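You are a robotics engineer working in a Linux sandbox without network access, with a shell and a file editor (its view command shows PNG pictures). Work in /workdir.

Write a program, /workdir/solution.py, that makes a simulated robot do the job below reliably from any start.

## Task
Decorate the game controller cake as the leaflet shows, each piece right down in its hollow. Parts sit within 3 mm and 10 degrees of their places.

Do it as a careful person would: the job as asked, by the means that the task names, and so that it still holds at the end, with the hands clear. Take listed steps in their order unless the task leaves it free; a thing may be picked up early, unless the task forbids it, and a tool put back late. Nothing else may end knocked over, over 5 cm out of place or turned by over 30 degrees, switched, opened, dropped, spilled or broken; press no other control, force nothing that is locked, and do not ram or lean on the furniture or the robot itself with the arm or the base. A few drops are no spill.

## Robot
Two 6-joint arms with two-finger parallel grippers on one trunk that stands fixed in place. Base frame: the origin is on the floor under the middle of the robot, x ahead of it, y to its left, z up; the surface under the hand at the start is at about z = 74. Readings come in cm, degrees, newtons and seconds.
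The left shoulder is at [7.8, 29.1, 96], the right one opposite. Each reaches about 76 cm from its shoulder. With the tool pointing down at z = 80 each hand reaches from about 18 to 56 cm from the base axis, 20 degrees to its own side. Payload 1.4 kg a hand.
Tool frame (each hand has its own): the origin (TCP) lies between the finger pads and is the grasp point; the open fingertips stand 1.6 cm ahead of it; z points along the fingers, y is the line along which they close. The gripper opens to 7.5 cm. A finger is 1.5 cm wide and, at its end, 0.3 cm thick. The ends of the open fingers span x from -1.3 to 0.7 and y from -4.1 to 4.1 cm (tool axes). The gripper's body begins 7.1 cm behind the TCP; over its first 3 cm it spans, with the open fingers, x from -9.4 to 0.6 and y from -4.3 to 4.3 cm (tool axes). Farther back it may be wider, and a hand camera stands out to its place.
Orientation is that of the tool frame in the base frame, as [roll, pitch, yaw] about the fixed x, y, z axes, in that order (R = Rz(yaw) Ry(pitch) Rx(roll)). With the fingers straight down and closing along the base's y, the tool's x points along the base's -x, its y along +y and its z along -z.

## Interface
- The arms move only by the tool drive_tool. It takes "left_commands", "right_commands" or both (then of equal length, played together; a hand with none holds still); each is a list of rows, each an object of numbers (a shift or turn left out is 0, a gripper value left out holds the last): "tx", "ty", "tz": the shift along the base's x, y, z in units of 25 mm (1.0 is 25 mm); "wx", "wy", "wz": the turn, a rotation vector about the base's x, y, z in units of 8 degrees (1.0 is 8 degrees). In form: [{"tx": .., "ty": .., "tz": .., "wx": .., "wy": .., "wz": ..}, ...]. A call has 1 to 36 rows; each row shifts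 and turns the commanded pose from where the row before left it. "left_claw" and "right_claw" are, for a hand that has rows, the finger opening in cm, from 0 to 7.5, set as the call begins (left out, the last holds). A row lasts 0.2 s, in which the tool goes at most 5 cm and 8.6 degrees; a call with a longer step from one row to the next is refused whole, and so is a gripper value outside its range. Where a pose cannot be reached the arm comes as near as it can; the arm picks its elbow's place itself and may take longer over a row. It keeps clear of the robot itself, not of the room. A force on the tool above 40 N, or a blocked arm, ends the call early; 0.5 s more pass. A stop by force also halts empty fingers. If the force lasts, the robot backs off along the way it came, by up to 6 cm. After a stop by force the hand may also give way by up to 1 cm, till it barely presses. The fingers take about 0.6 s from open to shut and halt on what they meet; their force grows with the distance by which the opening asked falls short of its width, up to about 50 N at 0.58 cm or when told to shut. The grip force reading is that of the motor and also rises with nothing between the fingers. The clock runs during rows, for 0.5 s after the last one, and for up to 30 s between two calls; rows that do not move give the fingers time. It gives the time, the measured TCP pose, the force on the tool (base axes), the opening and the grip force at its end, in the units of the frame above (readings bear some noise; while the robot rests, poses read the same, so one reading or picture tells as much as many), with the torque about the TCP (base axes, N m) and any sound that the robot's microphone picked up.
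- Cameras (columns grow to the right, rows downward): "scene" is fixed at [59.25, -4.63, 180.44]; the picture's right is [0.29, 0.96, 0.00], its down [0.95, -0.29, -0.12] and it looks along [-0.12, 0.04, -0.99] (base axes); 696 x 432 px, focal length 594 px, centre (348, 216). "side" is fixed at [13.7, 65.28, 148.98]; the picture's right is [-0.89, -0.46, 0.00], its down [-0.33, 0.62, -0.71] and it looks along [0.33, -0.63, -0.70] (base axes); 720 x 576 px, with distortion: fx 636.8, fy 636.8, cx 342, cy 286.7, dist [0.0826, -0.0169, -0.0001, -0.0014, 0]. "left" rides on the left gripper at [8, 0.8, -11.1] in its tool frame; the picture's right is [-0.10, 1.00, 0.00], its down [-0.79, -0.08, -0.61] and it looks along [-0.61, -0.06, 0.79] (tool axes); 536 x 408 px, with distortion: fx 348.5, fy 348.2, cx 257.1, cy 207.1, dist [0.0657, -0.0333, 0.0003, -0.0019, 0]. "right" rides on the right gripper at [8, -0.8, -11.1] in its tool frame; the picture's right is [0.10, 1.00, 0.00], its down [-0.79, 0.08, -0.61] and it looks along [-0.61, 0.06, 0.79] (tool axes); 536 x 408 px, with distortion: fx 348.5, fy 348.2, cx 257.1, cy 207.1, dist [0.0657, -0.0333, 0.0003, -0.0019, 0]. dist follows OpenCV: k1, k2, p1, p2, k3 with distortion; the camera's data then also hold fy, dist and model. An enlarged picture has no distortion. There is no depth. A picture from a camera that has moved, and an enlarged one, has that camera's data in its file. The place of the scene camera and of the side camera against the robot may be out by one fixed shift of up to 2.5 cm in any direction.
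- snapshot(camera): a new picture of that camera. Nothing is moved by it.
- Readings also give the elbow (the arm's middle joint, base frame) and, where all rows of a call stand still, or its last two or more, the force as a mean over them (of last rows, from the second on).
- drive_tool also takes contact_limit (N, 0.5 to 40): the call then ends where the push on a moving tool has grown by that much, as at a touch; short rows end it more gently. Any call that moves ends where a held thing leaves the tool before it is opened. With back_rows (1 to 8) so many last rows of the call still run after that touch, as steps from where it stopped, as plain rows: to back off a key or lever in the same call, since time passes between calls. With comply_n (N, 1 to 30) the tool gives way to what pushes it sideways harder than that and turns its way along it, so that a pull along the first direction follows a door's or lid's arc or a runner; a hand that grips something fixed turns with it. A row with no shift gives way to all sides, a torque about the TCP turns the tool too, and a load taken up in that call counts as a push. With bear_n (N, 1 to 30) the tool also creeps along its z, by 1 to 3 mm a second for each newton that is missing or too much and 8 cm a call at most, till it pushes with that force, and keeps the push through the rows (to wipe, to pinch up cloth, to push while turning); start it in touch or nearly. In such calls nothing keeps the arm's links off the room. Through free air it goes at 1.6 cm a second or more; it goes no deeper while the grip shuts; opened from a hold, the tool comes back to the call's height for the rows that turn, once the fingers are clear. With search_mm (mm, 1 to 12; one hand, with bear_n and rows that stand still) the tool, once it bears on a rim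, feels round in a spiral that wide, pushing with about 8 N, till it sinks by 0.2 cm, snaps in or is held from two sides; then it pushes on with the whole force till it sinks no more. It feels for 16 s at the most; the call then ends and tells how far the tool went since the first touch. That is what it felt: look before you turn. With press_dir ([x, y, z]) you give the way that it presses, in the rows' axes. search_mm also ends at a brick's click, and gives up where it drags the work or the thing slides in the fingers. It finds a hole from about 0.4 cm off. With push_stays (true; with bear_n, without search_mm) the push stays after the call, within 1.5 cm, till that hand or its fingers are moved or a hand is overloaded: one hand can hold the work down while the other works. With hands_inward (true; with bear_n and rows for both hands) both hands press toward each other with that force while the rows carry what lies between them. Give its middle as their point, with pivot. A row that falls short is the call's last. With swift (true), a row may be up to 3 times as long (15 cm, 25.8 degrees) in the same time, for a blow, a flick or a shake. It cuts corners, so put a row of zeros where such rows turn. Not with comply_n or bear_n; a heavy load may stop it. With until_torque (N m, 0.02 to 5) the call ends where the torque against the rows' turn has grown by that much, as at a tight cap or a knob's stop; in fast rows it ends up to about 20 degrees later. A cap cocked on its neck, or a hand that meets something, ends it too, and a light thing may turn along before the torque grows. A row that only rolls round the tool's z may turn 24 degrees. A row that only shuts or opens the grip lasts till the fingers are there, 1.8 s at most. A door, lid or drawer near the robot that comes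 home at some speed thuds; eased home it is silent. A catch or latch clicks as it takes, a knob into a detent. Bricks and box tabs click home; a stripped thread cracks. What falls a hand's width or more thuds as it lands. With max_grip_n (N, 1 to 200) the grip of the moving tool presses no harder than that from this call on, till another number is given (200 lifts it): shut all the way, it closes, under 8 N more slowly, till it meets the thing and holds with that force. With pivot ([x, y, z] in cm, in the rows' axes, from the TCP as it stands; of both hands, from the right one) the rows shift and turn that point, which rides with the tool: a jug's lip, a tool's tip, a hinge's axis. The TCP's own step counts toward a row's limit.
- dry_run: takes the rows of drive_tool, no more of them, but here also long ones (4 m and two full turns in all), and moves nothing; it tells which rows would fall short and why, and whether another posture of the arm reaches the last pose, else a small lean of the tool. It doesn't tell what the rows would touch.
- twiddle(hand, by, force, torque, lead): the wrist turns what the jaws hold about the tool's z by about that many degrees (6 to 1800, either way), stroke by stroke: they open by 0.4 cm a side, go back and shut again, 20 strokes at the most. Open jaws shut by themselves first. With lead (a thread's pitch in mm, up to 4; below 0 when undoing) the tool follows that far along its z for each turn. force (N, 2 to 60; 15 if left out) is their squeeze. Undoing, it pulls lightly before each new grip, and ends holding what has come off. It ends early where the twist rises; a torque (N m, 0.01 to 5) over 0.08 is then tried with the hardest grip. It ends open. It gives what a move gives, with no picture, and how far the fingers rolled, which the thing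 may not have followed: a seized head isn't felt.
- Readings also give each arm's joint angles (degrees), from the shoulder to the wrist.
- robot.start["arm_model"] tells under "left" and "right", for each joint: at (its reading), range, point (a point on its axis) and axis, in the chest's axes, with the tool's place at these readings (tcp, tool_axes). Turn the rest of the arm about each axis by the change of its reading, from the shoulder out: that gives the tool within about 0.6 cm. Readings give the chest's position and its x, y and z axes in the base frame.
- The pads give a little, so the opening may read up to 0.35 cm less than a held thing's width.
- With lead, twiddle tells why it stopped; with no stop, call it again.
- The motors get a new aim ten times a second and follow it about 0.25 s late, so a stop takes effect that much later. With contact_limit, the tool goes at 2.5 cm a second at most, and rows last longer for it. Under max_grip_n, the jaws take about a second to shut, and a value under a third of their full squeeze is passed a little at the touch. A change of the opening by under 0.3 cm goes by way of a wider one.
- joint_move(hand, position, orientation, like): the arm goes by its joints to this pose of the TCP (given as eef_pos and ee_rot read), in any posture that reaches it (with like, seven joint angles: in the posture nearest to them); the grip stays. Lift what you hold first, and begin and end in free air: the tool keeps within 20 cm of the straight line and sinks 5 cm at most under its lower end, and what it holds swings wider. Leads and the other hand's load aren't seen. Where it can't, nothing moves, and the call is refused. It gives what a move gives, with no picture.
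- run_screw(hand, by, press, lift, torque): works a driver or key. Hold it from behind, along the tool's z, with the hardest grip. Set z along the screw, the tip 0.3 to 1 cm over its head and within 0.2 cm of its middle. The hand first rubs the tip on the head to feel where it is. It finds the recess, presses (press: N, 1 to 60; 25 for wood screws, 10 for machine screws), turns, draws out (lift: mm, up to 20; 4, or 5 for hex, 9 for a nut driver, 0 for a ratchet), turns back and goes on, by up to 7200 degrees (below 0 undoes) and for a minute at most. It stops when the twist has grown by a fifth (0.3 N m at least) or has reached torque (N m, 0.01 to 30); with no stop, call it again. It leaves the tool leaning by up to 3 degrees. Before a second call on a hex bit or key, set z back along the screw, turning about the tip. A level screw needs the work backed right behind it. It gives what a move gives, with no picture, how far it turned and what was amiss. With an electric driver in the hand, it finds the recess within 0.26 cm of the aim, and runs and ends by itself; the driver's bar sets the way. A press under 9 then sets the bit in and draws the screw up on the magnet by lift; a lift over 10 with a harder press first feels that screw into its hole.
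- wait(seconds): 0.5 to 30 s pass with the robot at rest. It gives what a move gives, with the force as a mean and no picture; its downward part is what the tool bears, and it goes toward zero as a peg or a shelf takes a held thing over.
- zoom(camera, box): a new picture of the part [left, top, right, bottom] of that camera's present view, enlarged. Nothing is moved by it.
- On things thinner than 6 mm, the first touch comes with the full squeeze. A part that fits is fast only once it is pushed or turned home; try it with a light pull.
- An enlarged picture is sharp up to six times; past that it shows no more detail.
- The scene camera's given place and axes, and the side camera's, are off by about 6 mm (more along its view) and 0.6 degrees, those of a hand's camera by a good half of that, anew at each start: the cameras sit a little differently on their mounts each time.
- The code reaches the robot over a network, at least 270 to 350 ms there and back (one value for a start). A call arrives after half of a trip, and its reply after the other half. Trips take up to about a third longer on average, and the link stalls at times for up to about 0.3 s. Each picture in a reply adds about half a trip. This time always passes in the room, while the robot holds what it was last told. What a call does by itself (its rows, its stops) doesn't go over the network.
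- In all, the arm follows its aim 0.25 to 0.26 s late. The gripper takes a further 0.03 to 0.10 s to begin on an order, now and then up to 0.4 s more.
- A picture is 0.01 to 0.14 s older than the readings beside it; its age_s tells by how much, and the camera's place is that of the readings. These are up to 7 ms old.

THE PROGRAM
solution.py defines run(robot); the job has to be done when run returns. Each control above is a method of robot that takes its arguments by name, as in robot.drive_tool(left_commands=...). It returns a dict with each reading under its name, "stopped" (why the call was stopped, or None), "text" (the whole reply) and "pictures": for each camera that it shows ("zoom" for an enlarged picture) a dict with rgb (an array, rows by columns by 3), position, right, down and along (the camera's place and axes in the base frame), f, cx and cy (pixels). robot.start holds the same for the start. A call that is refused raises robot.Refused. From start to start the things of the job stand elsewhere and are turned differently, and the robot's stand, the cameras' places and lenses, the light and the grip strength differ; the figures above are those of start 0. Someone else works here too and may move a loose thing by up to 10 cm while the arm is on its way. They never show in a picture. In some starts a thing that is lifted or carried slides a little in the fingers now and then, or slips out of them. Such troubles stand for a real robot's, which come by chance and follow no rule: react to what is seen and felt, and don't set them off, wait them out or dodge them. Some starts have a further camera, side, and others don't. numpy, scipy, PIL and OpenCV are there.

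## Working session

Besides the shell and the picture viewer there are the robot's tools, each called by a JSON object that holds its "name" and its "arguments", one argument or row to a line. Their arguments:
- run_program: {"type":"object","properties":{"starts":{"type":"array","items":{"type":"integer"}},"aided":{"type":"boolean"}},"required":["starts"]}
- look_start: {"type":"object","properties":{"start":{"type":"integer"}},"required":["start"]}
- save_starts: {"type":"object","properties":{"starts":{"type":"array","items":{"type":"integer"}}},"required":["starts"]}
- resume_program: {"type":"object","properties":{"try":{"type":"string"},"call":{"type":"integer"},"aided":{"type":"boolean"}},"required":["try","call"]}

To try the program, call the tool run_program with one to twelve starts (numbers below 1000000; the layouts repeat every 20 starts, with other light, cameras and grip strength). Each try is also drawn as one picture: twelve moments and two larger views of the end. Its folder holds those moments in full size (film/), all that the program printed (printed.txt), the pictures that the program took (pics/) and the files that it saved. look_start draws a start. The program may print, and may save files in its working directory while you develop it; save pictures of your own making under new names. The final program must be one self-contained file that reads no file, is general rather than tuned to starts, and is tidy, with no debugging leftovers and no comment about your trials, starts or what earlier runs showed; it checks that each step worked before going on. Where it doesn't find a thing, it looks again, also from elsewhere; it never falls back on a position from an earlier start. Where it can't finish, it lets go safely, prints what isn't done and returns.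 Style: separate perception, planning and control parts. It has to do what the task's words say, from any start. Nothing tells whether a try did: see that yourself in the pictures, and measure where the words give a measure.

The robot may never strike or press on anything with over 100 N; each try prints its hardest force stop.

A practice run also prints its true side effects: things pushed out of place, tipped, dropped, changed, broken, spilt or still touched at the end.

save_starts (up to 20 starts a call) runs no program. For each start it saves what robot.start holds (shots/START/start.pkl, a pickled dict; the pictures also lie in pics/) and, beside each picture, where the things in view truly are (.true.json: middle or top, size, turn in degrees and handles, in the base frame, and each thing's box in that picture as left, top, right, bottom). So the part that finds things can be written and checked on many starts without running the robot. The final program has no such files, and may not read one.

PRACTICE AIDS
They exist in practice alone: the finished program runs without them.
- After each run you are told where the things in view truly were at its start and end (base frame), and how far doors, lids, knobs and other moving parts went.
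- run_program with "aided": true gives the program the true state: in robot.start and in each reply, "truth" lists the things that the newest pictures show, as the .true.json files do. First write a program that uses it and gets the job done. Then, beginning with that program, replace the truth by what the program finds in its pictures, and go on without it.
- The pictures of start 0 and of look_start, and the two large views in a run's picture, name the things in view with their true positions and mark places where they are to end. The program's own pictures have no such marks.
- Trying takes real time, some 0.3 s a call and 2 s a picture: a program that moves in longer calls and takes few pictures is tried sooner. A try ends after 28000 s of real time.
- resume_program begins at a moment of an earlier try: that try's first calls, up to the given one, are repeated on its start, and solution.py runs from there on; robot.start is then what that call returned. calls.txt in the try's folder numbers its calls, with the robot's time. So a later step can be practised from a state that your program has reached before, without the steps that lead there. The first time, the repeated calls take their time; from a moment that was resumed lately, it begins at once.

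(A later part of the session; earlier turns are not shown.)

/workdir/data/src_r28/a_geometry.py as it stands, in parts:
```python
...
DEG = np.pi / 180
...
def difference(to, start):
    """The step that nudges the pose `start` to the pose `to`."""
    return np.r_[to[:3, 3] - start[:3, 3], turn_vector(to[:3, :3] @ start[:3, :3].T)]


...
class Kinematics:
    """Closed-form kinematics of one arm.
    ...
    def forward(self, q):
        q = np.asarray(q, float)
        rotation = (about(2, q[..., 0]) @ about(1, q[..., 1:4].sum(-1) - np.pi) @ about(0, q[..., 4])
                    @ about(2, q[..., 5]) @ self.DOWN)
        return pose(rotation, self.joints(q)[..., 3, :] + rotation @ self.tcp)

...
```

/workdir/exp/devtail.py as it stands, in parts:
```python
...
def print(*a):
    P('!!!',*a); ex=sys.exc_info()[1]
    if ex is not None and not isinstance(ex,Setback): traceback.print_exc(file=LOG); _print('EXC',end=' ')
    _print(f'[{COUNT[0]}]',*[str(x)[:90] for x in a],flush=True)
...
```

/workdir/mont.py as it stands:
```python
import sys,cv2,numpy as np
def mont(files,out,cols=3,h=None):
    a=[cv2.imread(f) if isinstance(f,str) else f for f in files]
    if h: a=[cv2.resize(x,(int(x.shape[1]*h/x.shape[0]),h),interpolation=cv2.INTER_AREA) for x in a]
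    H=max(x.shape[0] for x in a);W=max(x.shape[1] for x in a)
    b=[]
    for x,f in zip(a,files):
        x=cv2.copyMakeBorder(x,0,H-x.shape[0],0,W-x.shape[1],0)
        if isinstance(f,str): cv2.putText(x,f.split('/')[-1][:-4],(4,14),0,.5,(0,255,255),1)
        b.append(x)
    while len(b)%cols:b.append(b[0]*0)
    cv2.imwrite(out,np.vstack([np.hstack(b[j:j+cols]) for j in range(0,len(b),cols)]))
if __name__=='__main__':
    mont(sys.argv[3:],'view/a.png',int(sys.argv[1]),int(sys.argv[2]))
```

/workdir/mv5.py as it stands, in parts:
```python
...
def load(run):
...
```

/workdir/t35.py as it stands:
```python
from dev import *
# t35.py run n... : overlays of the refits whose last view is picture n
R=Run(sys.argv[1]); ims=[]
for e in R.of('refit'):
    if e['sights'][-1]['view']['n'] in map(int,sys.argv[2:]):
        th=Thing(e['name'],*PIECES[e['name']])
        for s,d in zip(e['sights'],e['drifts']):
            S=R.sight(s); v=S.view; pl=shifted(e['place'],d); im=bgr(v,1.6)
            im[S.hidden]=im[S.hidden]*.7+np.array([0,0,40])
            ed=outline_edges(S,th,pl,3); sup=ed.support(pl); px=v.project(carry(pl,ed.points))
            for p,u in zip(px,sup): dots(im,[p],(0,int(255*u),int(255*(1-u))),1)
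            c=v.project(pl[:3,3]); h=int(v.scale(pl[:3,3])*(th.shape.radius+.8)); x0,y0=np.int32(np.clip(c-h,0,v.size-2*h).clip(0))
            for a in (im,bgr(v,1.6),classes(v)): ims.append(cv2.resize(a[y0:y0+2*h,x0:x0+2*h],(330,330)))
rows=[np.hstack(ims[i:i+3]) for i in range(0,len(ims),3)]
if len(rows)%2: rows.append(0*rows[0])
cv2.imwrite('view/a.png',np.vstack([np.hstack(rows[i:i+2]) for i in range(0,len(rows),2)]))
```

```bash
cd /workdir; grep -n -B25 -A22 'held up' runs/028_start76/log.txt | cut -c1-220
```

```text
27-[71|168] locate cross [46.95 47.55 74.8 ] tilt 0 s[0.93 0.93] clear el [61, 27] 
28-[71|168] search -> [46.95 47.55 74.8 ]
29-[72|171]   aim_at [ 0.01 -0.17 -0.01] [-0.2  0.3 -0.5] s [0.96] 227 
30-[73|173]   aim_at [ 0.04 -0.01 -0.01] [0.1 0.  0.3] s [0.96] 225 
31-[73|176]     trim [-0.04 -0.19 -0.27] -> [0.08 0.   0.08]
32-[73|177]   shut left 4.93 lean -1 tips 1.00
33-[74|179]   check_hold [0.06 0.06 0.03] [ 0.7  0.4 -0. ] s [0.96] 182 
34-[74|179] dest [42.41  9.85 80.52] tilt 0 IN bend 62 lean -0
35-[76|184]   measure [-0.    0.01  0.01] [ 0.2  0.1 -0. ] s [0.96 0.95] 309 
36-[76|184]     over seat [ 0.34 -0.06  2.35] tilt 0.3 yaw 0.1
37-[76|186]     line_up [ 0.56  0.08 -0.13] -> [ 0.05  0.01 -0.05] 2
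38-[78|188]   measure [ 0. -0. -0.] [ 0.  -0.1 -0. ] s [0.95 0.94] 307 
39-[78|188]     over seat [0.09 0.21 1.42] tilt 1.4 yaw 0.7
40-[78|191]     line_up [ 0.06 -0.11 -0.01] -> [-0.01 -0.    0.02] 3
41-[80|193]   measure [-0.01 -0.    0.02] [-0.1  0.1  0. ] s [0.94 0.94] 307 
42-[80|193]     over seat [0.25 0.32 1.42] tilt 1.1 yaw 0.1
43-[80|194]     line_up [-0.05  0.03  0.04] -> [-0.02  0.04  0.06] 1
44-[80|195]   dip 1.55 sunk [0.04 0.06 0.26] F [1.9, -1.5, 0.2]
45-[80|197]   ENTERED [0.01 0.05 0.5 ]
46-[82|201] seated? cross [-0.01 -0.02 -0.01] [-0.1  0.1 -0.7] [0.92 0.91] 208 
47-[82|201] ===== bar t 635 cpu 102 sim 522
48-[83|206]   aim_at [-0.06 -0.38 -0.2 ] [-0.5  0.8 -0.3] s [0.88] 160 
49-[84|208]   aim_at [-0.12 -0.06 -0.13] [ 0.2  0.7 -0.4] s [0.9] 154 
50-[85|215] cake in place [0. 0. 0. 0. 0. 0.]
51-[95|240] look again [array([ 50.29, -27.21]), array([50.59, 29.14]), array([55.74, 28.89])] -> [array([ 50.11, -27.17]), array([50.67, 29.01]), array([55.77, 28.91])]
52:[95|240] !!! bar: the fingers are held up beside the bar
53-[97|244] locate bar [63.5  27.94 74.75] tilt 0 s[0.92 0.75] clear el [58, 23] 
54-[98|247]   aim_at [-0.22 -0.03 -0.17] [-0.2 -0.1 -0.3] s [0.69] 160 
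55-[99|249]   aim_at [-0.02 -0.04 -0.13] [-0.1  0.1 -0.2] s [0.87] 113 
56-[99|251]     trim [ 0.04  0.09 -0.17] -> [ 0.01  0.04 -0.14]
57-[99|252]   shut left 1.07 lean 38 tips 0.68
58-[100|254]   check_hold [ 0.15 -0.01 -0.07] [0.9 0.5 0.4] s [0.93] 107 
59-[100|254] dest [45.31 -0.62 80.52] tilt 0 IN bend 77 lean 38
60-[102|259]   measure [-0.   -0.02  0.  ] [0.5 0.2 0.2] s [0.89 0.82] 122 
61-[102|259]     over seat [-0.02 -0.23  2.82] tilt 0.9 yaw -0.2
62-[102|261]     line_up [ 0.88 -0.4   0.2 ] -> [-0. -0. -0.] 2
63-[104|263]   measure [0.   0.06 0.01] [-0.6  0.5  0.1] s [0.91 0.87] 122 
64-[104|263]     over seat [0.09 0.13 1.24] tilt 0.7 yaw 0.1
65-[104|264]     line_up [ 0.04 -0.06  0.01] -> [ 0.   -0.01 -0.01] 1
66-[104|265]   dip 1.34 sunk [ 0.08 -0.03  0.51] F [-5.1, 2.7, 0.4]
67-[104|266]   ENTERED [ 0.08 -0.01  0.49]
68-[106|270] seated? bar [-0.04  0.07  0.01] [0.3 0.4 0.6] [0.9  0.89] 106 
69-[106|270] ===== bar t 787 cpu 114 sim 684
70-[107|274]   aim_at [0.23 0.07 0.1 ] [ 0.1 -0.1 -0.3] s [0.96] 160 
71-[108|276]   aim_at [-0.16 -0.11 -0.08] [-0.  -0.   0.4] s [0.96] 160 
72-[108|277]     trim [ 0.03  0.06 -0.03] -> [ 0.03  0.06 -0.03]
73-[108|278]   shut left 2.55 lean 5 tips 0.25
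74-[109|280]   check_hold [ 0.   -0.02  0.01] [ 0.3  0.7 -0.1] s [0.88] 88 
```

```bash
cd /workdir; cat t34.py; python t34.py runs/028_start76 82 85; sed -n 1,27p runs/028_start76/log.txt | cut -c1-200; python t35.py runs/028_start76 83 84
```

```text
from dev import *
d=pickle.load(open(sys.argv[1]+'/ev.pkl','rb'))
n0,n1=int(sys.argv[2]),int(sys.argv[3])
st=d['start']
K={s:Kinematics(st['arm_model'][s],np.array(st['chest position'])) for s in ('left','right')}
for m in d['moves']:
    if n0<=m['n']<=n1:
        k=K[m['side']]
        print(m['n'],m['side'],m['by'],'F',m['force'])
        for lab,q in [('start',m['start'])]+[('c',c) for c in m['corners']]+[('end',m['end'])]:
            T=k.forward(q); print('   ',lab,np.round(q/DEG),'tcp',T[:3,3],'z',T[:3,2],'x',T[:3,0],'J',k.joints(q)[1:].round(0).tolist())
82 left rise F [1.6, -1.2, -0.4]
    start [-25.  46.  73.  61.  -1.  33.] tcp [42.93 10.14 83.54] z [-0.   -0.02 -1.  ] x [-0.99 -0.14  0.01] J [[25.0, 21.0, 114.0], [47.0, 11.0, 108.0], [47.0, 11.0, 100.0]]
    c [-25.  46.  71.  63.  -1.  33.] tcp [42.93 10.14 84.54] z [-0.   -0.02 -1.  ] x [-0.99 -0.14  0.01] J [[25.0, 21.0, 114.0], [47.0, 11.0, 109.0], [47.0, 11.0, 101.0]]
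    end [-25.  46.  72.  62.  -1.  33.] tcp [42.87 10.04 84.45] z [-0.   -0.02 -1.  ] x [-0.99 -0.14  0.01] J [[25.0, 21.0, 114.0], [47.0, 11.0, 108.0], [47.0, 11.0, 101.0]]
82 left rise F [0.2, -0.4, -1.7]
    start [-25.  46.  72.  62.  -1.  33.] tcp [42.83 10.04 84.45] z [-0.   -0.02 -1.  ] x [-0.99 -0.14  0.01] J [[25.0, 21.0, 114.0], [47.0, 11.0, 108.0], [47.0, 11.0, 101.0]]
    c [-25.  45.  71.  63.  -1.  33.] tcp [42.83 10.04 84.95] z [-0.   -0.02 -1.  ] x [-0.99 -0.14  0.01] J [[25.0, 21.0, 115.0], [47.0, 11.0, 109.0], [47.0, 11.0, 102.0]]
    end [-25.  46.  71.  63.  -1.  33.] tcp [42.8  10.1  84.73] z [-0.01 -0.02 -1.  ] x [-0.99 -0.14  0.01] J [[25.0, 21.0, 114.0], [47.0, 11.0, 109.0], [47.0, 11.0, 101.0]]
82 left swing F [11.6, 0.2, 1.0]
    start [-25.  46.  71.  63.  -1.  33.] tcp [42.8  10.1  84.73] z [-0.01 -0.02 -1.  ] x [-0.99 -0.14  0.01] J [[25.0, 21.0, 114.0], [47.0, 11.0, 109.0], [47.0, 11.0, 101.0]]
    c [-25.  46.  71.  63.  -1.  33.] tcp [42.8  10.1  84.73] z [-0.01 -0.02 -1.  ] x [-0.99 -0.14  0.01] J [[25.0, 21.0, 114.0], [47.0, 11.0, 109.0], [47.0, 11.0, 101.0]]
    c [-0. 49. 54. 45. -4. -8.] tcp [62.12 29.05 91.16] z [ 0.53 -0.08 -0.84] x [-0.83  0.14 -0.54] J [[28.0, 30.0, 113.0], [53.0, 30.0, 114.0], [57.0, 30.0, 108.0]]
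    c [-0. 57. 54. 37. -4. -8.] tcp [64.2  29.04 84.57] z [ 0.53 -0.08 -0.84] x [-0.83  0.14 -0.54] J [[30.0, 30.0, 110.0], [55.0, 30.0, 107.0], [59.0, 30.0, 101.0]]
    end [ 0. 58. 52. 38. -4. -8.] tcp [64.37 29.49 84.75] z [ 0.53 -0.08 -0.85] x [-0.84  0.14 -0.53] J [[30.0, 30.0, 110.0], [55.0, 30.0, 107.0], [59.0, 30.0, 101.0]]
83 left slide F [8.5, 0.6, 0.5]
    start [ 0. 58. 52. 38. -4. -8.] tcp [64.37 29.49 84.75] z [ 0.53 -0.08 -0.85] x [-0.84  0.14 -0.53] J [[30.0, 30.0, 110.0], [55.0, 30.0, 107.0], [59.0, 30.0, 101.0]]
    c [-0. 58. 54. 36. -4. -8.] tcp [64.32 29.22 83.26] z [ 0.52 -0.08 -0.85] x [-0.84  0.14 -0.53] J [[30.0, 30.0, 110.0], [55.0, 30.0, 106.0], [59.0, 30.0, 100.0]]
    c [-0. 59. 56. 33. -5. -8.] tcp [64.27 28.94 81.77] z [ 0.52 -0.08 -0.85] x [-0.84  0.14 -0.53] J [[31.0, 30.0, 109.0], [55.0, 30.0, 105.0], [59.0, 30.0, 98.0]]
    c [-1. 60. 57. 31. -5. -8.] tcp [64.22 28.67 80.29] z [ 0.52 -0.09 -0.85] x [-0.84  0.14 -0.53] J [[31.0, 30.0, 109.0], [55.0, 30.0, 103.0], [59.0, 29.0, 97.0]]
    end [-1. 60. 57. 32. -4. -7.] tcp [64.04 28.62 80.52] z [ 0.51 -0.08 -0.85] x [-0.84  0.14 -0.52] J [[31.0, 30.0, 109.0], [55.0, 29.0, 103.0], [59.0, 29.0, 97.0]]
84 left slide F [-11.6, 1.1, 0.4]
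    start [-1. 60. 57. 32. -4. -7.] tcp [64.04 28.62 80.52] z [ 0.51 -0.08 -0.85] x [-0.84  0.14 -0.52] J [[31.0, 30.0, 109.0], [55.0, 29.0, 103.0], [59.0, 29.0, 97.0]]
    c [-1. 61. 58. 30. -5. -8.] tcp [64.08 28.61 79.41] z [ 0.51 -0.08 -0.85] x [-0.84  0.14 -0.52] J [[31.0, 30.0, 109.0], [55.0, 29.0, 102.0], [59.0, 29.0, 96.0]]
    c [-1. 62. 58. 29. -5. -8.] tcp [64.12 28.61 78.3 ] z [ 0.51 -0.09 -0.86] x [-0.84  0.15 -0.52] J [[31.0, 30.0, 108.0], [56.0, 29.0, 101.0], [59.0, 29.0, 95.0]]
    c [-1. 64. 58. 28. -5. -8.] tcp [64.15 28.6  77.19] z [ 0.51 -0.09 -0.86] x [-0.84  0.15 -0.51] J [[32.0, 30.0, 108.0], [56.0, 29.0, 100.0], [59.0, 29.0, 94.0]]
    end [-1. 63. 57. 28. -5. -8.] tcp [64.78 28.6  78.26] z [ 0.53 -0.09 -0.85] x [-0.83  0.15 -0.53] J [[32.0, 30.0, 108.0], [56.0, 29.0, 101.0], [60.0, 29.0, 95.0]]
84 left rise F [1.8, 1.0, -0.9]
    start [-1. 63. 57. 28. -5. -8.] tcp [64.78 28.6  78.26] z [ 0.53 -0.09 -0.85] x [-0.83  0.15 -0.53] J [[32.0, 30.0, 108.0], [56.0, 29.0, 101.0], [60.0, 29.0, 95.0]]
    c [-1. 63. 57. 29. -5. -8.] tcp [64.77 28.6  78.76] z [ 0.53 -0.09 -0.85] x [-0.83  0.15 -0.53] J [[31.0, 30.0, 108.0], [56.0, 29.0, 101.0], [60.0, 29.0, 95.0]]
    c [-1. 61. 56. 31. -5. -8.] tcp [64.76 28.6  80.27] z [ 0.53 -0.09 -0.85] x [-0.83  0.15 -0.53] J [[31.0, 30.0, 109.0], [56.0, 29.0, 103.0], [60.0, 29.0, 97.0]]
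    c [-1. 60. 54. 34. -5. -8.] tcp [64.74 28.6  81.78] z [ 0.53 -0.09 -0.85] x [-0.83  0.15 -0.53] J [[31.0, 30.0, 109.0], [56.0, 29.0, 104.0], [60.0, 29.0, 98.0]]
    c [-1. 59. 53. 36. -5. -8.] tcp [64.72 28.6  83.29] z [ 0.53 -0.09 -0.84] x [-0.83  0.15 -0.53] J [[31.0, 30.0, 109.0], [56.0, 29.0, 106.0], [60.0, 29.0, 100.0]]
    c [-1. 59. 50. 39. -5. -8.] tcp [64.7 28.6 84.8] z [ 0.53 -0.09 -0.84] x [-0.83  0.15 -0.54] J [[31.0, 30.0, 110.0], [56.0, 29.0, 107.0], [60.0, 29.0, 101.0]]
    end [-1. 59. 50. 39. -5. -8.] tcp [64.62 28.59 84.55] z [ 0.52 -0.09 -0.85] x [-0.84  0.15 -0.53] J [[31.0, 30.0, 110.0], [56.0, 29.0, 107.0], [60.0, 29.0, 101.0]]
84 left swing F [-0.4, -1.2, 0.8]
    start [-1. 59. 50. 39. -5. -8.] tcp [64.62 28.59 84.55] z [ 0.52 -0.09 -0.85] x [-0.84  0.15 -0.53] J [[31.0, 30.0, 110.0], [56.0, 29.0, 107.0], [60.0, 29.0, 101.0]]
    c [  5. -15. 117.  73.   0.   0.] tcp [23.94 31.56 98.  ] z [ 0.09  0.01 -1.  ] x [-0.99 -0.09 -0.09] J [[1.0, 30.0, 121.0], [26.0, 32.0, 122.0], [27.0, 32.0, 115.0]]
    end [  5. -16. 117.  73.  -0.  -0.] tcp [23.7  31.53 98.16] z [ 0.1   0.01 -1.  ] x [-0.99 -0.08 -0.1 ] J [[1.0, 30.0, 121.0], [26.0, 32.0, 123.0], [26.0, 32.0, 115.0]]
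84 right swing F [1.6, -0.2, 0.5]
    start [21. 21. 97. 56. 48. 83.] tcp [37.9  -7.6  92.98] z [-0.19  0.72 -0.67] x [ 0.2  -0.64 -0.74] J [[17.0, -26.0, 121.0], [39.0, -17.0, 115.0], [40.0, -17.0, 107.0]]
    c [ -5. -15. 117.  73.  -0.  -0.] tcp [ 23.94 -31.58  98.  ] z [ 0.09 -0.01 -1.  ] x [-0.99  0.09 -0.09] J [[1.0, -30.0, 121.0], [26.0, -32.0, 122.0], [27.0, -32.0, 115.0]]
    end [ -5. -16. 117.  73.   0.   0.] tcp [ 23.95 -31.46  98.08] z [ 0.09 -0.   -1.  ] x [-0.99  0.08 -0.09] J [[1.0, -30.0, 121.0], [26.0, -32.0, 122.0], [27.0, -32.0, 115.0]]
84 left swing F [-4.7, 5.1, -4.4]
    start [  5. -16. 117.  73.  -0.  -0.] tcp [23.7  31.52 98.15] z [ 0.1   0.01 -1.  ] x [-0.99 -0.08 -0.1 ] J [[1.0, 30.0, 121.0], [26.0, 32.0, 122.0], [26.0, 32.0, 115.0]]
    c [-46.  28.  65.  76.  11.  50.] tcp [34.56  0.38 99.55] z [ 0.27  0.   -0.96] x [-0.96 -0.1  -0.27] J [[16.0, 20.0, 119.0], [33.0, 2.0, 124.0], [34.0, 1.0, 117.0]]
    end [-46.  28.  65.  76.  11.  50.] tcp [34.38  0.37 99.71] z [ 0.27 -0.01 -0.96] x [-0.96 -0.09 -0.27] J [[16.0, 20.0, 119.0], [33.0, 2.0, 124.0], [34.0, 1.0, 117.0]]
85 left swing F [0.4, 0.4, 2.2]
    start [-46.  28.  65.  76.  11.  50.] tcp [34.38  0.37 99.71] z [ 0.27 -0.01 -0.96] x [-0.96 -0.09 -0.27] J [[16.0, 20.0, 119.0], [33.0, 2.0, 124.0], [34.0, 1.0, 117.0]]
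    c [  5. -15. 117.  73.   0.   0.] tcp [23.94 31.56 98.  ] z [ 0.09  0.01 -1.  ] x [-0.99 -0.09 -0.09] J [[1.0, 30.0, 121.0], [26.0, 32.0, 122.0], [27.0, 32.0, 115.0]]
    end [  5. -16. 117.  74.   0.  -0.] tcp [23.92 31.74 98.29] z [ 0.1   0.01 -1.  ] x [-0.99 -0.09 -0.1 ] J [[1.0, 30.0, 121.0], [26.0, 32.0, 123.0], [27.0, 32.0, 115.0]]
85 left swing F [0.0, -0.2, -2.0]
    start [  5. -16. 117.  74.   0.  -0.] tcp [23.92 31.73 98.29] z [ 0.1   0.01 -1.  ] x [-0.99 -0.09 -0.1 ] J [[1.0, 30.0, 121.0], [26.0, 32.0, 123.0], [27.0, 32.0, 115.0]]
    c [  8.   0. 101.  73.   0.   0.] tcp [30.77 33.47 99.  ] z [ 0.09  0.01 -1.  ] x [-0.99 -0.14 -0.09] J [[8.0, 30.0, 122.0], [33.0, 34.0, 123.0], [34.0, 34.0, 116.0]]
    end [  7.   0. 102.  72.  -0.   1.] tcp [31.22 33.12 98.86] z [ 0.1   0.01 -0.99] x [-0.98 -0.14 -0.1 ] J [[8.0, 30.0, 122.0], [33.0, 33.0, 123.0], [34.0, 34.0, 116.0]]
[0|2] resync left True
[0|5] resync right True
[2|9] mount 0.75
[8|21] mount 0.74
[13|33] stayed 0.97/273 -> 0.97/271 0.03
[24|58] stayed 0.97/273 -> 0.97/275 0.07
[24|58] cake [41.34  0.77 79.97] -80.9 2 1
[26|62] locate cross [46.78 41.02 74.81] tilt 0 s[0.93 0.95] clear el [63, 26] 
[28|66] locate bar [54.84 40.53 74.33] tilt 92 s[0.93 0.92] clear el [55, 27] 
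[30|70] locate bar [63.73 28.13 74.82] tilt 0 s[0.92 0.91] clear el [58, 28] 
[32|74] locate stick [38.4  26.11 76.45] tilt 0 s[0.89 0.89] clear el [61, 27] 
[34|78] locate stick [44.5  22.51 77.42] tilt 0 s[0.91 0.85] clear el [62, 27] 
[36|82] locate green button [ 58.05 -20.43  75.81] tilt 0 s[0.82 0.72] clear el [55, 26] [1. 1.]
[38|86] locate yellow button [ 39.55 -21.81  74.95] tilt 0 s[0.91 0.79] clear el [62, 28] [0.9 1. ]
[40|90] locate red button [ 45.3  -31.11  75.97] tilt 0 s[0.9  0.72] clear el [62, 25] [0.8 1. ]
[42|94] locate orange button [ 53.91 -35.01  75.88] tilt 0 s[0.94 0.9 ] clear el [55, 25] [1. 1.]
[44|98] locate pink button [ 59.23 -39.2   74.85] tilt 0 s[0.91 0.8 ] clear el [59, 27] [1. 1.]
[45|102] cake in place [0. 0. 0. 0. 0. 0.]
[55|127] look again [array([ 50.21, -27.28]), array([50.63, 29.01]), array([55.72, 28.87])] -> [array([ 50.3 , -27.18]), array([50.69, 28.96]), array([55.79, 28.89])]
[55|127] ===== cross t 480 cpu 87 sim 361
[56|130]   aim_at [0.02 0.   0.  ] [ 0.2  0.4 -0.1] s [0.96] 228 
[57|132]   aim_at [0. 0. 0.] [-0. -0. -0.] s [0.] 226 
[57|132] !!! cross: the cross is no longer where it was
[59|139] cake in place [0. 0. 0. 0. 0. 0.]
[69|164] look again [array([ 50.3 , -27.18]), array([50.69, 28.96]), array([55.79, 28.89])] -> [array([ 50.29, -27.21]), array([50.59, 29.14]), array([55.74, 28.89])]
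[69|164] SEARCH cross [46.8  41.03 74.81]
[71|168] locate cross [46.95 47.55 74.8 ] tilt 0 s[0.93 0.93] clear el [61, 27] 
```

```bash
cd /workdir; ls view; ls runs/028_start76/pics | sed -n 160,175p; sed -n '205,212p' runs/028_start76/calls.txt | cut -c1-300
```

```text
a.png
b.png
fits0.pkl
m0.png
m1.png
m2.png
m3.png
268_zoom.png
271_zoom.json
271_zoom.png
272_zoom.json
272_zoom.png
277_zoom.json
277_zoom.png
278_zoom.json
278_zoom.png
285_zoom.json
285_zoom.png
286_zoom.json
286_zoom.png
293_zoom.json
293_zoom.png
295_zoom.json
205 433.7 s drive_tool
206 434.1 s zoom
207 436.4 s drive_tool
208 440.2 s dry_run
209 443.8 s drive_tool
210 444.2 s zoom
211 444.9 s dry_run
212 449.9 s drive_tool
```

View /workdir/view/a.png

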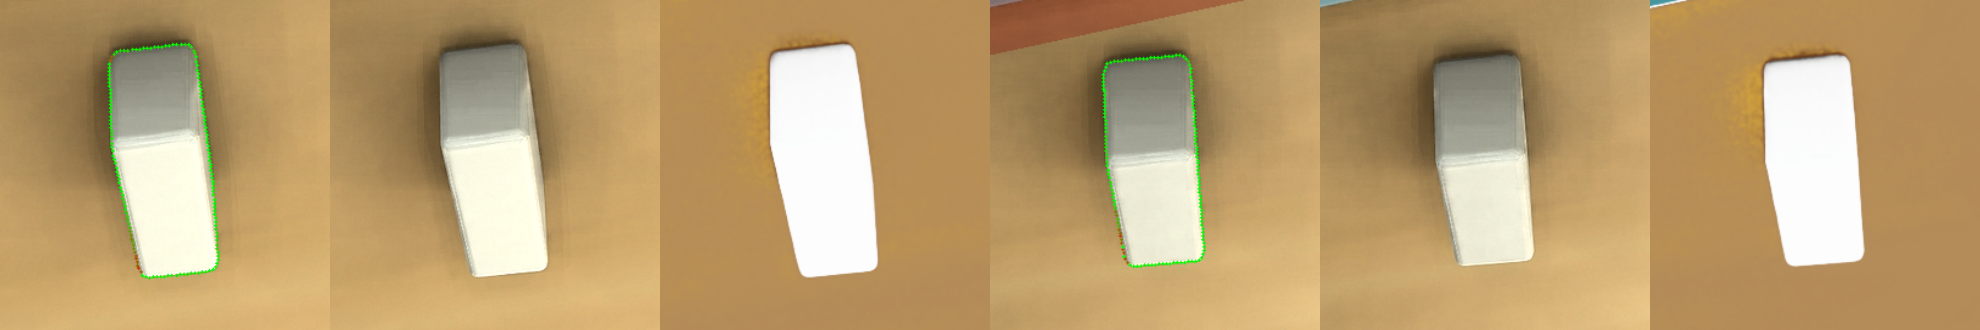

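```bash
cd /workdir; cat > t52.py <<'EOF'
from dev import *
d=pickle.load(open(sys.argv[1]+'/ev.pkl','rb'))
n0,n1=int(sys.argv[2]),int(sys.argv[3])
st=d['start']
K={s:Kinematics(st['arm_model'][s],np.array(st['chest position'])) for s in ('left','right')}
for m in d['moves']:
    if n0<=m['n']<=n1:
        k=K[m['side']]; c=m['corners'][-1]
        print(m['n'],m['side'],m['by'],'F',m['force'],'bend %.0f'%((c[2]-k.crank)/DEG),'move',(c-m['start'])/DEG,'miss',(m['end']-c)/DEG,'sag',m['sag'][1:4]/DEG,'band',m['band'][1:4]/DEG, difference(k.forward(m['end']),k.forward(c))[:3])
EOF
python t52.py runs/028_start76 80 84; python t52.py runs/028_start76 97 99
```

```text
80 left line_up F [-3.4, 1.0, -0.6] bend 59 move [ 0.    0.    0.    0.   -0.16 -0.84] miss [-0.05  0.   -0.07  0.03  0.04  0.01] sag [ 0.37  0.08 -0.05] band [1.3  0.79 0.69] [ 0.01 -0.03  0.03]
80 left dip F [1.9, -1.5, 0.2] bend 59 move [0.   2.13 0.   0.   0.   0.  ] miss [-0.05 -0.62  0.19 -0.18 -0.03  0.01] sag [ 0.37  0.08 -0.05] band [1.3  0.78 0.71] [ 0.08 -0.09  0.35]
80 left slide F [-1.6, 0.2, -0.4] bend 60 move [ 0.    0.38  0.49 -0.87  0.    0.  ] miss [ 0.02 -0.08 -0.4   0.47 -0.   -0.06] sag [ 0.37  0.08 -0.05] band [1.3  0.78 0.71] [ 0.04 -0.    0.22]
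80 left rise F [-0.6, 0.6, -1.5] bend 58 move [-0.   -1.07 -1.63  2.69  0.    0.  ] miss [ 0.06 -0.55  1.28 -0.63 -0.05 -0.01] sag [ 0.37  0.08 -0.05] band [1.3  0.79 0.71] [-0.25  0.15 -0.12]
82 left rise F [1.6, -1.2, -0.4] bend 58 move [-0.   -0.65 -1.2   1.84  0.    0.  ] miss [-0.17 -0.04  0.28 -0.31  0.05  0.01] sag [ 0.26  0.24 -0.18] band [1.25 0.86 0.76] [-0.06 -0.09 -0.09]
82 left rise F [0.2, -0.4, -1.7] bend 57 move [-0.   -0.3  -0.64  0.94  0.    0.  ] miss [ 0.07  0.38 -0.11  0.09  0.01  0.01] sag [ 0.25  0.29 -0.24] band [1.25 0.88 0.78] [-0.03  0.07 -0.22]
82 left swing F [11.6, 0.2, 1.0] bend 41 move [ 24.38  10.98 -16.69 -26.56  -3.12 -40.59] miss [ 0.49  0.83 -2.06  1.52 -0.23 -0.36] sag [ 0.33  0.27 -0.23] band [1.53 1.   1.02] [0.17 0.46 0.18]
83 left slide F [8.5, 0.6, 0.5] bend 43 move [-0.69  2.71  4.96 -7.19 -0.26  0.55] miss [-0.1  -0.45  0.23  0.47  0.2   0.22] sag [ 0.49  0.11 -0.07] band [1.47 0.92 1.08] [-0.18 -0.05  0.23]
84 left slide F [-11.6, 1.1, 0.4] bend 44 move [-0.01  3.65  0.54 -3.71 -0.17 -0.54] miss [ 0.01 -0.56 -0.95  0.12  0.03  0.15] sag [0.4  0.16 0.03] band [1.51 0.89 1.11] [0.62 0.   1.07]
84 left rise F [1.8, 1.0, -0.9] bend 37 move [ 0.   -4.41 -6.61 10.97  0.   -0.  ] miss [ 0.    0.27 -0.07  0.16 -0.06 -0.03] sag [0.4  0.16 0.03] band [1.52 0.92 1.12] [-0.09 -0.01 -0.25]
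84 left swing F [-0.4, -1.2, 0.8] bend 103 move [  5.63 -74.02  66.66  34.05   4.67   7.88] miss [-0.06 -1.    0.31  0.19 -0.   -0.12] sag [0.45 0.14 0.06] band [0.66 0.81 0.82] [-0.24 -0.03  0.16]
84 right swing F [1.6, -0.2, 0.5] bend 103 move [-26.21 -35.7   20.    17.67 -47.66 -82.57] miss [ 0.21 -0.38  0.06 -0.08  0.2   0.05] sag [ 0.2   0.25 -0.04] band [0.68 0.76 0.63] [0.01 0.12 0.08]
84 left swing F [-4.7, 5.1, -4.4] bend 51 move [-50.98  44.29 -52.48   2.62  11.39  50.46] miss [-0.15 -0.58  0.53 -0.29 -0.13 -0.33] sag [0.29 0.21 0.1 ] band [1.12 0.81 0.87] [-0.17 -0.01  0.16]
97 left swing F [-5.3, 0.7, -1.4] bend 59 move [ 18.58   7.63 -12.47  -8.2  -43.32 -60.17] miss [-0.07  0.03  0.55  0.55  0.02  0.04] sag [ 0.05  0.46 -0.35] band [1.43 0.85 0.97] [-0.49 -0.06 -0.49]
98 left slide F [-0.3, 0.2, 0.1] bend 63 move [ 0.12  3.66  3.61 -8.41 -0.36 -0.24] miss [-0.19 -0.02 -0.53  0.64 -0.19 -0.15] sag [ 0.06  0.57 -0.24] band [1.42 0.87 1.01] [ 0.06 -0.24  0.21]
99 left slide F [0.5, 0.2, 0.9] bend 64 move [ 0.21  3.29  1.35 -4.62 -0.01  0.09] miss [-0.07 -0.33  0.29 -0.06 -0.04  0.15] sag [ 0.06  0.46 -0.11] band [1.43 0.89 1.06] [-0.04 -0.09  0.17]
99 left trim F [-2.9, 0.3, 0.5] bend 64 move [ 0.    0.2   0.   -0.25  0.27  0.  ] miss [-0.07 -0.14 -0.01  0.15  0.17  0.05] sag [ 0.06  0.46 -0.11] band [1.42 0.89 1.06] [-0.   -0.03  0.11]
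99 left rise F [2.1, 0.6, -0.6] bend 59 move [-0.   -8.37 -5.29 13.59  0.    0.  ] miss [ 0.07  0.28  0.2   0.01 -0.08 -0.01] sag [ 0.06  0.46 -0.11] band [1.42 0.94 1.06] [-0.15  0.04 -0.39]
```

```bash
cd /workdir; for r in runs/028_*; do echo == $r; grep -E 'seated\? .*button' $r/log.txt | cut -c1-200 | tail -8; done; ls runs/028_start76/film
```

```text
== runs/028_start65
[97|255] seated? pink button [-0.08 -0.06  0.01] [0.6 0.2 0.5] [0.81 0.86] 81 [0.  0.5]
[108|290] seated? orange button [-0.03 -0.07  0.  ] [-0.  -0.2 -0.1] [0.9  0.85] 104 [1. 1.]
[117|316] seated? green button [-0.01  0.04 -0.01] [ 0.3  0.  -0.3] [0.9  0.84] 102 [0.7 1. ]
[126|346] seated? yellow button [-0.04  0.05 -0.  ] [ 0.5 -0.2  0.4] [0.91 0.78] 105 [0.8 0.8]
[146|418] seated? pink button [-0.01 -0.    0.  ] [-0.2  0.   0. ] [0.74 0.82] 44 [0. 0.]
[146|418] seated? orange button [-0.    0.01  0.01] [ 0.  -0.1 -0.1] [0.8  0.82] 44 [0. 0.]
[146|418] seated? green button [ 0.   -0.   -0.01] [ 0.1 -0.3 -0.1] [0.   0.83] 26 [0. 0.]
[146|418] seated? yellow button [-0.01 -0.    0.02] [ 0.3 -0.1 -0. ] [0.64 0.85] 37 [0. 0.]
== runs/028_start71
[111|314] seated? pink button [ 0.04 -0.03  0.01] [ 0.5 -0.2  0.3] [0.8  0.89] 106 [0.5 0.6]
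[126|372] seated? orange button [-0.06 -0.02  0.  ] [ 0.  -0.8  0.3] [0.78 0.92] 79 [ 0.9 -1. ]
[135|402] seated? green button [-0.07  0.04 -0.01] [ 0.2 -0.6 -0.5] [0.9 0.9] 106 [0.7 1. ]
[144|432] seated? yellow button [-0.07 -0.03 -0.  ] [-0.2 -0.3 -0.4] [0.91 0.9 ] 105 [0.6 0.8]
[166|505] seated? pink button [ 0.02 -0.02 -0.  ] [-0.1  0.  -0. ] [0.77 0.54] 24 [0. 0.]
[166|505] seated? orange button [ 0.02 -0.01 -0.02] [ 0.1 -0.   0. ] [0.79 0.78] 42 [0. 0.]
[166|505] seated? green button [ 0.01 -0.02 -0.02] [-0.   0.1 -0. ] [0.78 0.37] 22 [0. 0.]
[166|505] seated? yellow button [ 0.03 -0.04 -0.01] [-0.1  0.1  0. ] [0.8  0.58] 27 [0. 0.]
== runs/028_start72
[104|281] seated? pink button [-0.06 -0.05  0.01] [ 0.3 -0.1 -0.1] [0.87 0.89] 90 [1. 1.]
[113|309] seated? orange button [-0.07 -0.02 -0.  ] [-0.1 -0.1  0.2] [0.9 0.9] 103 [1. 1.]
[122|340] seated? green button [-0.08 -0.03 -0.  ] [ 0.2 -0.2  0.4] [0.89 0.9 ] 96 [0.9 1. ]
[147|409] seated? yellow button [-0.03  0.    0.  ] [-0.3  0.  -0.2] [0.91 0.9 ] 106 [0.8 1. ]
[167|475] seated? pink button [ 0.    0.   -0.01] [-0.  -0.2  0.1] [0.58 0.81] 29 [0. 0.]
[167|475] seated? orange button [ 0.01  0.01 -0.  ] [ 0.2 -0.1  0. ] [0.79 0.8 ] 41 [0. 0.]
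[167|475] seated? green button [ 0.   -0.01 -0.01] [-0.1  0.   0. ] [0.78 0.82] 42 [0. 0.]
[167|475] seated? yellow button [ 0.   -0.01  0.01] [-0.   0.1  0. ] [0.79 0.84] 45 [0. 0.]
== runs/028_start74
[101|279] seated? pink button [ 0.06 -0.04  0.01] [-0.1 -0.3  0. ] [0.82 0.87] 87 [0.3 0.8]
[110|308] seated? green button [-0.05 -0.   -0.  ] [ 0.3 -0.1  0.2] [0.9 0.9] 102 [0.9 1. ]
[119|334] seated? orange button [-0.06 -0.06 -0.  ] [-0.4 -0.1  0.5] [0.91 0.9 ] 104 [1. 1.]
[130|366] seated? yellow button [0.01 0.   0.  ] [-0.3 -0.4 -0. ] [0.91 0.85] 104 [0.8 0.5]
[152|439] seated? pink button [ 0.02  0.01 -0.03] [ 0.1  0.  -0. ] [0.73 0.77] 39 [0. 0.]
[152|439] seated? green button [-0.01 -0.01 -0.  ] [ 0.1 -0.2 -0.1] [0.78 0.82] 44 [0. 0.]
[152|439] seated? orange button [ 0.01  0.01 -0.01] [-0.2 -0.1 -0. ] [0.79 0.82] 43 [0. 0.]
[152|439] seated? yellow button [ 0.01 -0.01  0.  ] [ 0.1 -0.4  0. ] [0.81 0.84] 47 [0. 0.]
== runs/028_start76
[140|385] seated? pink button [-0.08 -0.04 -0.  ] [ 0.5 -0.1  0. ] [0.83 0.86] 76 [0.  0.9]
[149|415] seated? green button [-0.05 -0.01  0.  ] [0.1 0.  0. ] [0.88 0.89] 90 [0.5 1. ]
[160|450] seated? orange button [-0.01 -0.02  0.  ] [ 0.  -0.2  0.2] [0.9  0.91] 103 [0.9 0.9]
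[173|491] seated? yellow button [0.09 0.06 0.  ] [ 0.3 -0.2 -0. ] [0.9  0.88] 105 [0.9 1. ]
[197|568] seated? pink button [ 0.01 -0.02 -0.04] [-0.  0.  0.] [0.81 0.37] 25 [0. 0.]
[197|568] seated? green button [-0.   -0.01 -0.  ] [-0.3  0.3 -0. ] [0.81 0.  ] 23 [0. 0.]
[197|568] seated? orange button [ 0.01 -0.   -0.02] [-0.  -0.2  0.1] [0.82 0.83] 50 [0. 0.]
[197|568] seated? yellow button [ 0.02 -0.02 -0.01] [-0.3 -0.1  0. ] [0.83 0.81] 46 [0. 0.]
== runs/028_start78
[101|289] seated? pink button [-0.05 -0.08  0.01] [ 0.1 -0.1 -0.4] [0.83 0.88] 83 [0.4 0.9]
[125|356] seated? green button [-0.05 -0.03 -0.  ] [-0.1 -0.  -0.1] [0.87 0.9 ] 89 [1. 1.]
[142|413] seated? orange button [ 0.06 -0.02 -0.  ] [-0.3 -0.2 -0.2] [0.91 0.9 ] 106 [1. 1.]
[155|458] seated? yellow button [-0.06 -0.05  0.  ] [-0.1 -0.   0. ] [0.91 0.9 ] 105 [0.6 0.7]
[179|535] seated? pink button [0.01 0.   0.  ] [-0.1  0.  -0. ] [0.73 0.  ] 18 [0. 0.]
[179|535] seated? green button [-0.01 -0.01 -0.01] [-0.1 -0.1  0.1] [0.78 0.69] 32 [0. 0.]
[179|535] seated? orange button [ 0.01  0.01 -0.  ] [ 0. -0. -0.] [0.8  0.82] 43 [0. 0.]
[179|535] seated? yellow button [ 0.   -0.01  0.01] [-0.1 -0.  -0. ] [0.81 0.61] 30 [0. 0.]
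== runs/028_start81
[103|296] seated? yellow button [-0.04  0.04  0.01] [ 0.4 -0.3 -0.3] [0.89 0.88] 87 [0.7 0.1]
[114|328] seated? orange button [-0.02  0.06  0.01] [ 0.5 -0.8  0.2] [0.87 0.9 ] 87 [0.9 1. ]
[123|354] seated? green button [-0.03 -0.08 -0.01] [ 0.3 -0.3 -0.3] [0.9  0.89] 102 [1.  0.9]
[132|379] seated? pink button [0.06 0.09 0.02] [-0.2  0.1 -0.2] [0.88 0.9 ] 92 [1. 1.]
[154|453] seated? yellow button [-0.   -0.    0.01] [ 0.2 -0.3  0. ] [0.81 0.77] 46 [0. 0.]
[154|453] seated? orange button [-0.01 -0.01  0.  ] [-0.  -0.2  0.1] [0.81 0.78] 47 [0. 0.]
[154|453] seated? green button [ 0.01 -0.   -0.01] [-0.2 -0.1  0.1] [0.82 0.79] 48 [0. 0.]
[154|453] seated? pink button [-0.    0.01  0.02] [-0.1 -0.4  0.2] [0.82 0.8 ] 51 [0. 0.]
00_0s.png
01_41s.png
02_103s.png
03_152s.png
04_242s.png
05_341s.png
06_428s.png
07_592s.png
08_827s.png
09_1023s.png
10_1202s.png
11_1389s.png
```

View /workdir/runs/028_start76/film.png

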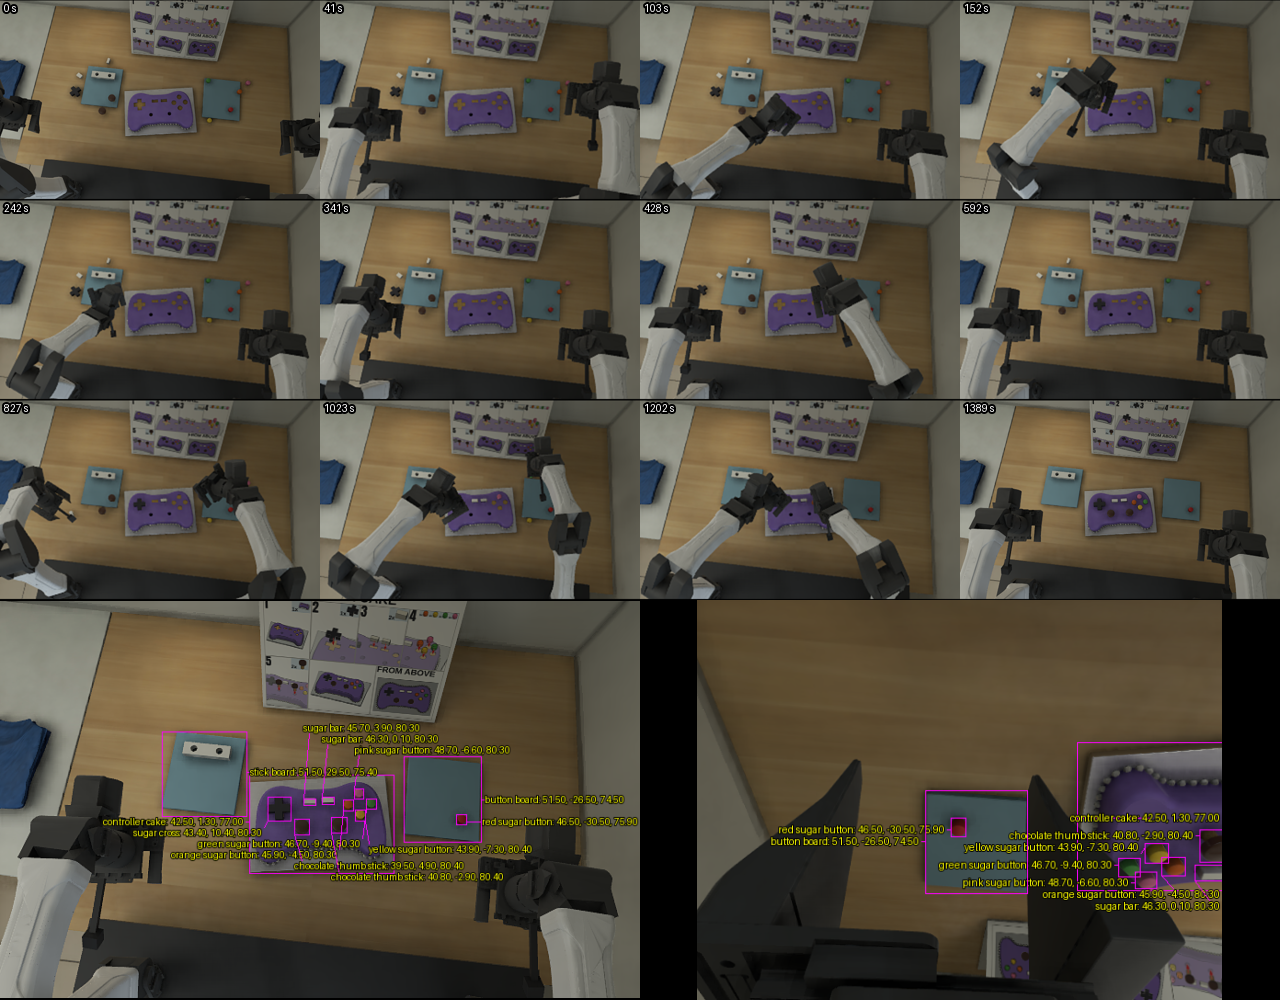

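```bash
cd /workdir; sed -n '/===== orange/,/===== green/p' runs/028_start71/log.txt | cut -c1-170; grep 'locate orange' runs/028_start71/log.txt; python t35.py runs/028_start71 126
```

```text
[111|314] ===== orange button t 970 cpu 143 sim 819
[112|318]   aim_at [ 0.   -0.04  0.05] [-0.   0.   0.2] s [0.94] 157 [0.]
[113|320]   aim_at [ 0.03  0.02 -0.03] [-0.3  0.1 -0.1] s [0.93] 156 [0.1]
[113|323]     trim [-0.09  0.11 -0.12] -> [0.24 0.16 0.16]
[113|324]   shut right 1.89 lean 1 tips 0.39
[114|326]   check_hold [-0.    0.34  0.01] [ 0.3  0.1 -0. ] s [0.91] 82 [1.]
[114|326] dest [31.25  7.25 74.9 ] tilt 90 LAYOVER bend 48 lean 1
[115|329]   check_hold [ 0.  0. -0.] [ 0.3 -0.2 -0. ] s [0.9] 80 [1.]
[115|331]   pressed [ 0.05 -0.08 -0.62]
[117|340] locate orange button [31.49  7.27 74.94] tilt 90 s[0.9  0.93] clear el [62, 33] [0. 1.]
[118|344]   aim_at [0. 0. 0.] [0. 0. 0.] s [0.] 0 [0.]
[119|346]   aim_at [-0.25  0.42  0.23] [ 0.5 -0.2  0.5] s [0.94] 153 [0.2]
[119|349]     trim [-0.08  0.22  0.01] -> [0.11 0.2  0.05]
[119|350]   shut right 1.87 lean 52 tips 0.52
[120|352]   check_hold [ 0.01  0.02 -0.  ] [-2.4  1.5  0.1] s [0.78] 99 [-1.]
[120|352] dest [ 54.82 -15.09  80.51] tilt 0 IN bend 60 lean -36
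[122|357]   measure [0.01 0.02 0.1 ] [-0.1  0.3  0.1] s [0.89 0.79] 76 [-1.  0.]
[122|357]     over seat [-0.19 -0.31  3.39] tilt 0.7 yaw 40.0
[122|364]     line_up [1.18 0.37 0.39] -> [ 0.09 -0.11  0.12] 6
[124|366]   measure [-0.01 -0.03 -0.06] [-0.9 -0.7 -0. ] s [0.85 0.73] 64 [-1.  0.]
[124|366]     over seat [-0.15  0.14  1.21] tilt 2.0 yaw 39.5
[124|366]     line_up [ 0.01  0.   -0.01] -> [ 0.01  0.   -0.01] 0
[124|367]   dip 1.30 sunk [0.04 0.04 0.57] F [-3.0, -1.5, 0.5]
[124|368]   ENTERED [0.03 0.05 0.56]
[125|371]     rims left [ 0.04 -0.    0.03] 0.78/39 doubt 0.01
[126|372] seated? orange button [-0.06 -0.02  0.  ] [ 0.  -0.8  0.3] [0.78 0.92] 79 [ 0.9 -1. ]
[126|372] ===== green button t 1131 cpu 164 sim 981
[36|82] locate orange button [ 56.99 -26.68  74.89] tilt 90 s[0.88 0.86] clear el [55, 33] [0. 1.]
[117|340] locate orange button [31.49  7.27 74.94] tilt 90 s[0.9  0.93] clear el [62, 33] [0. 1.]
```

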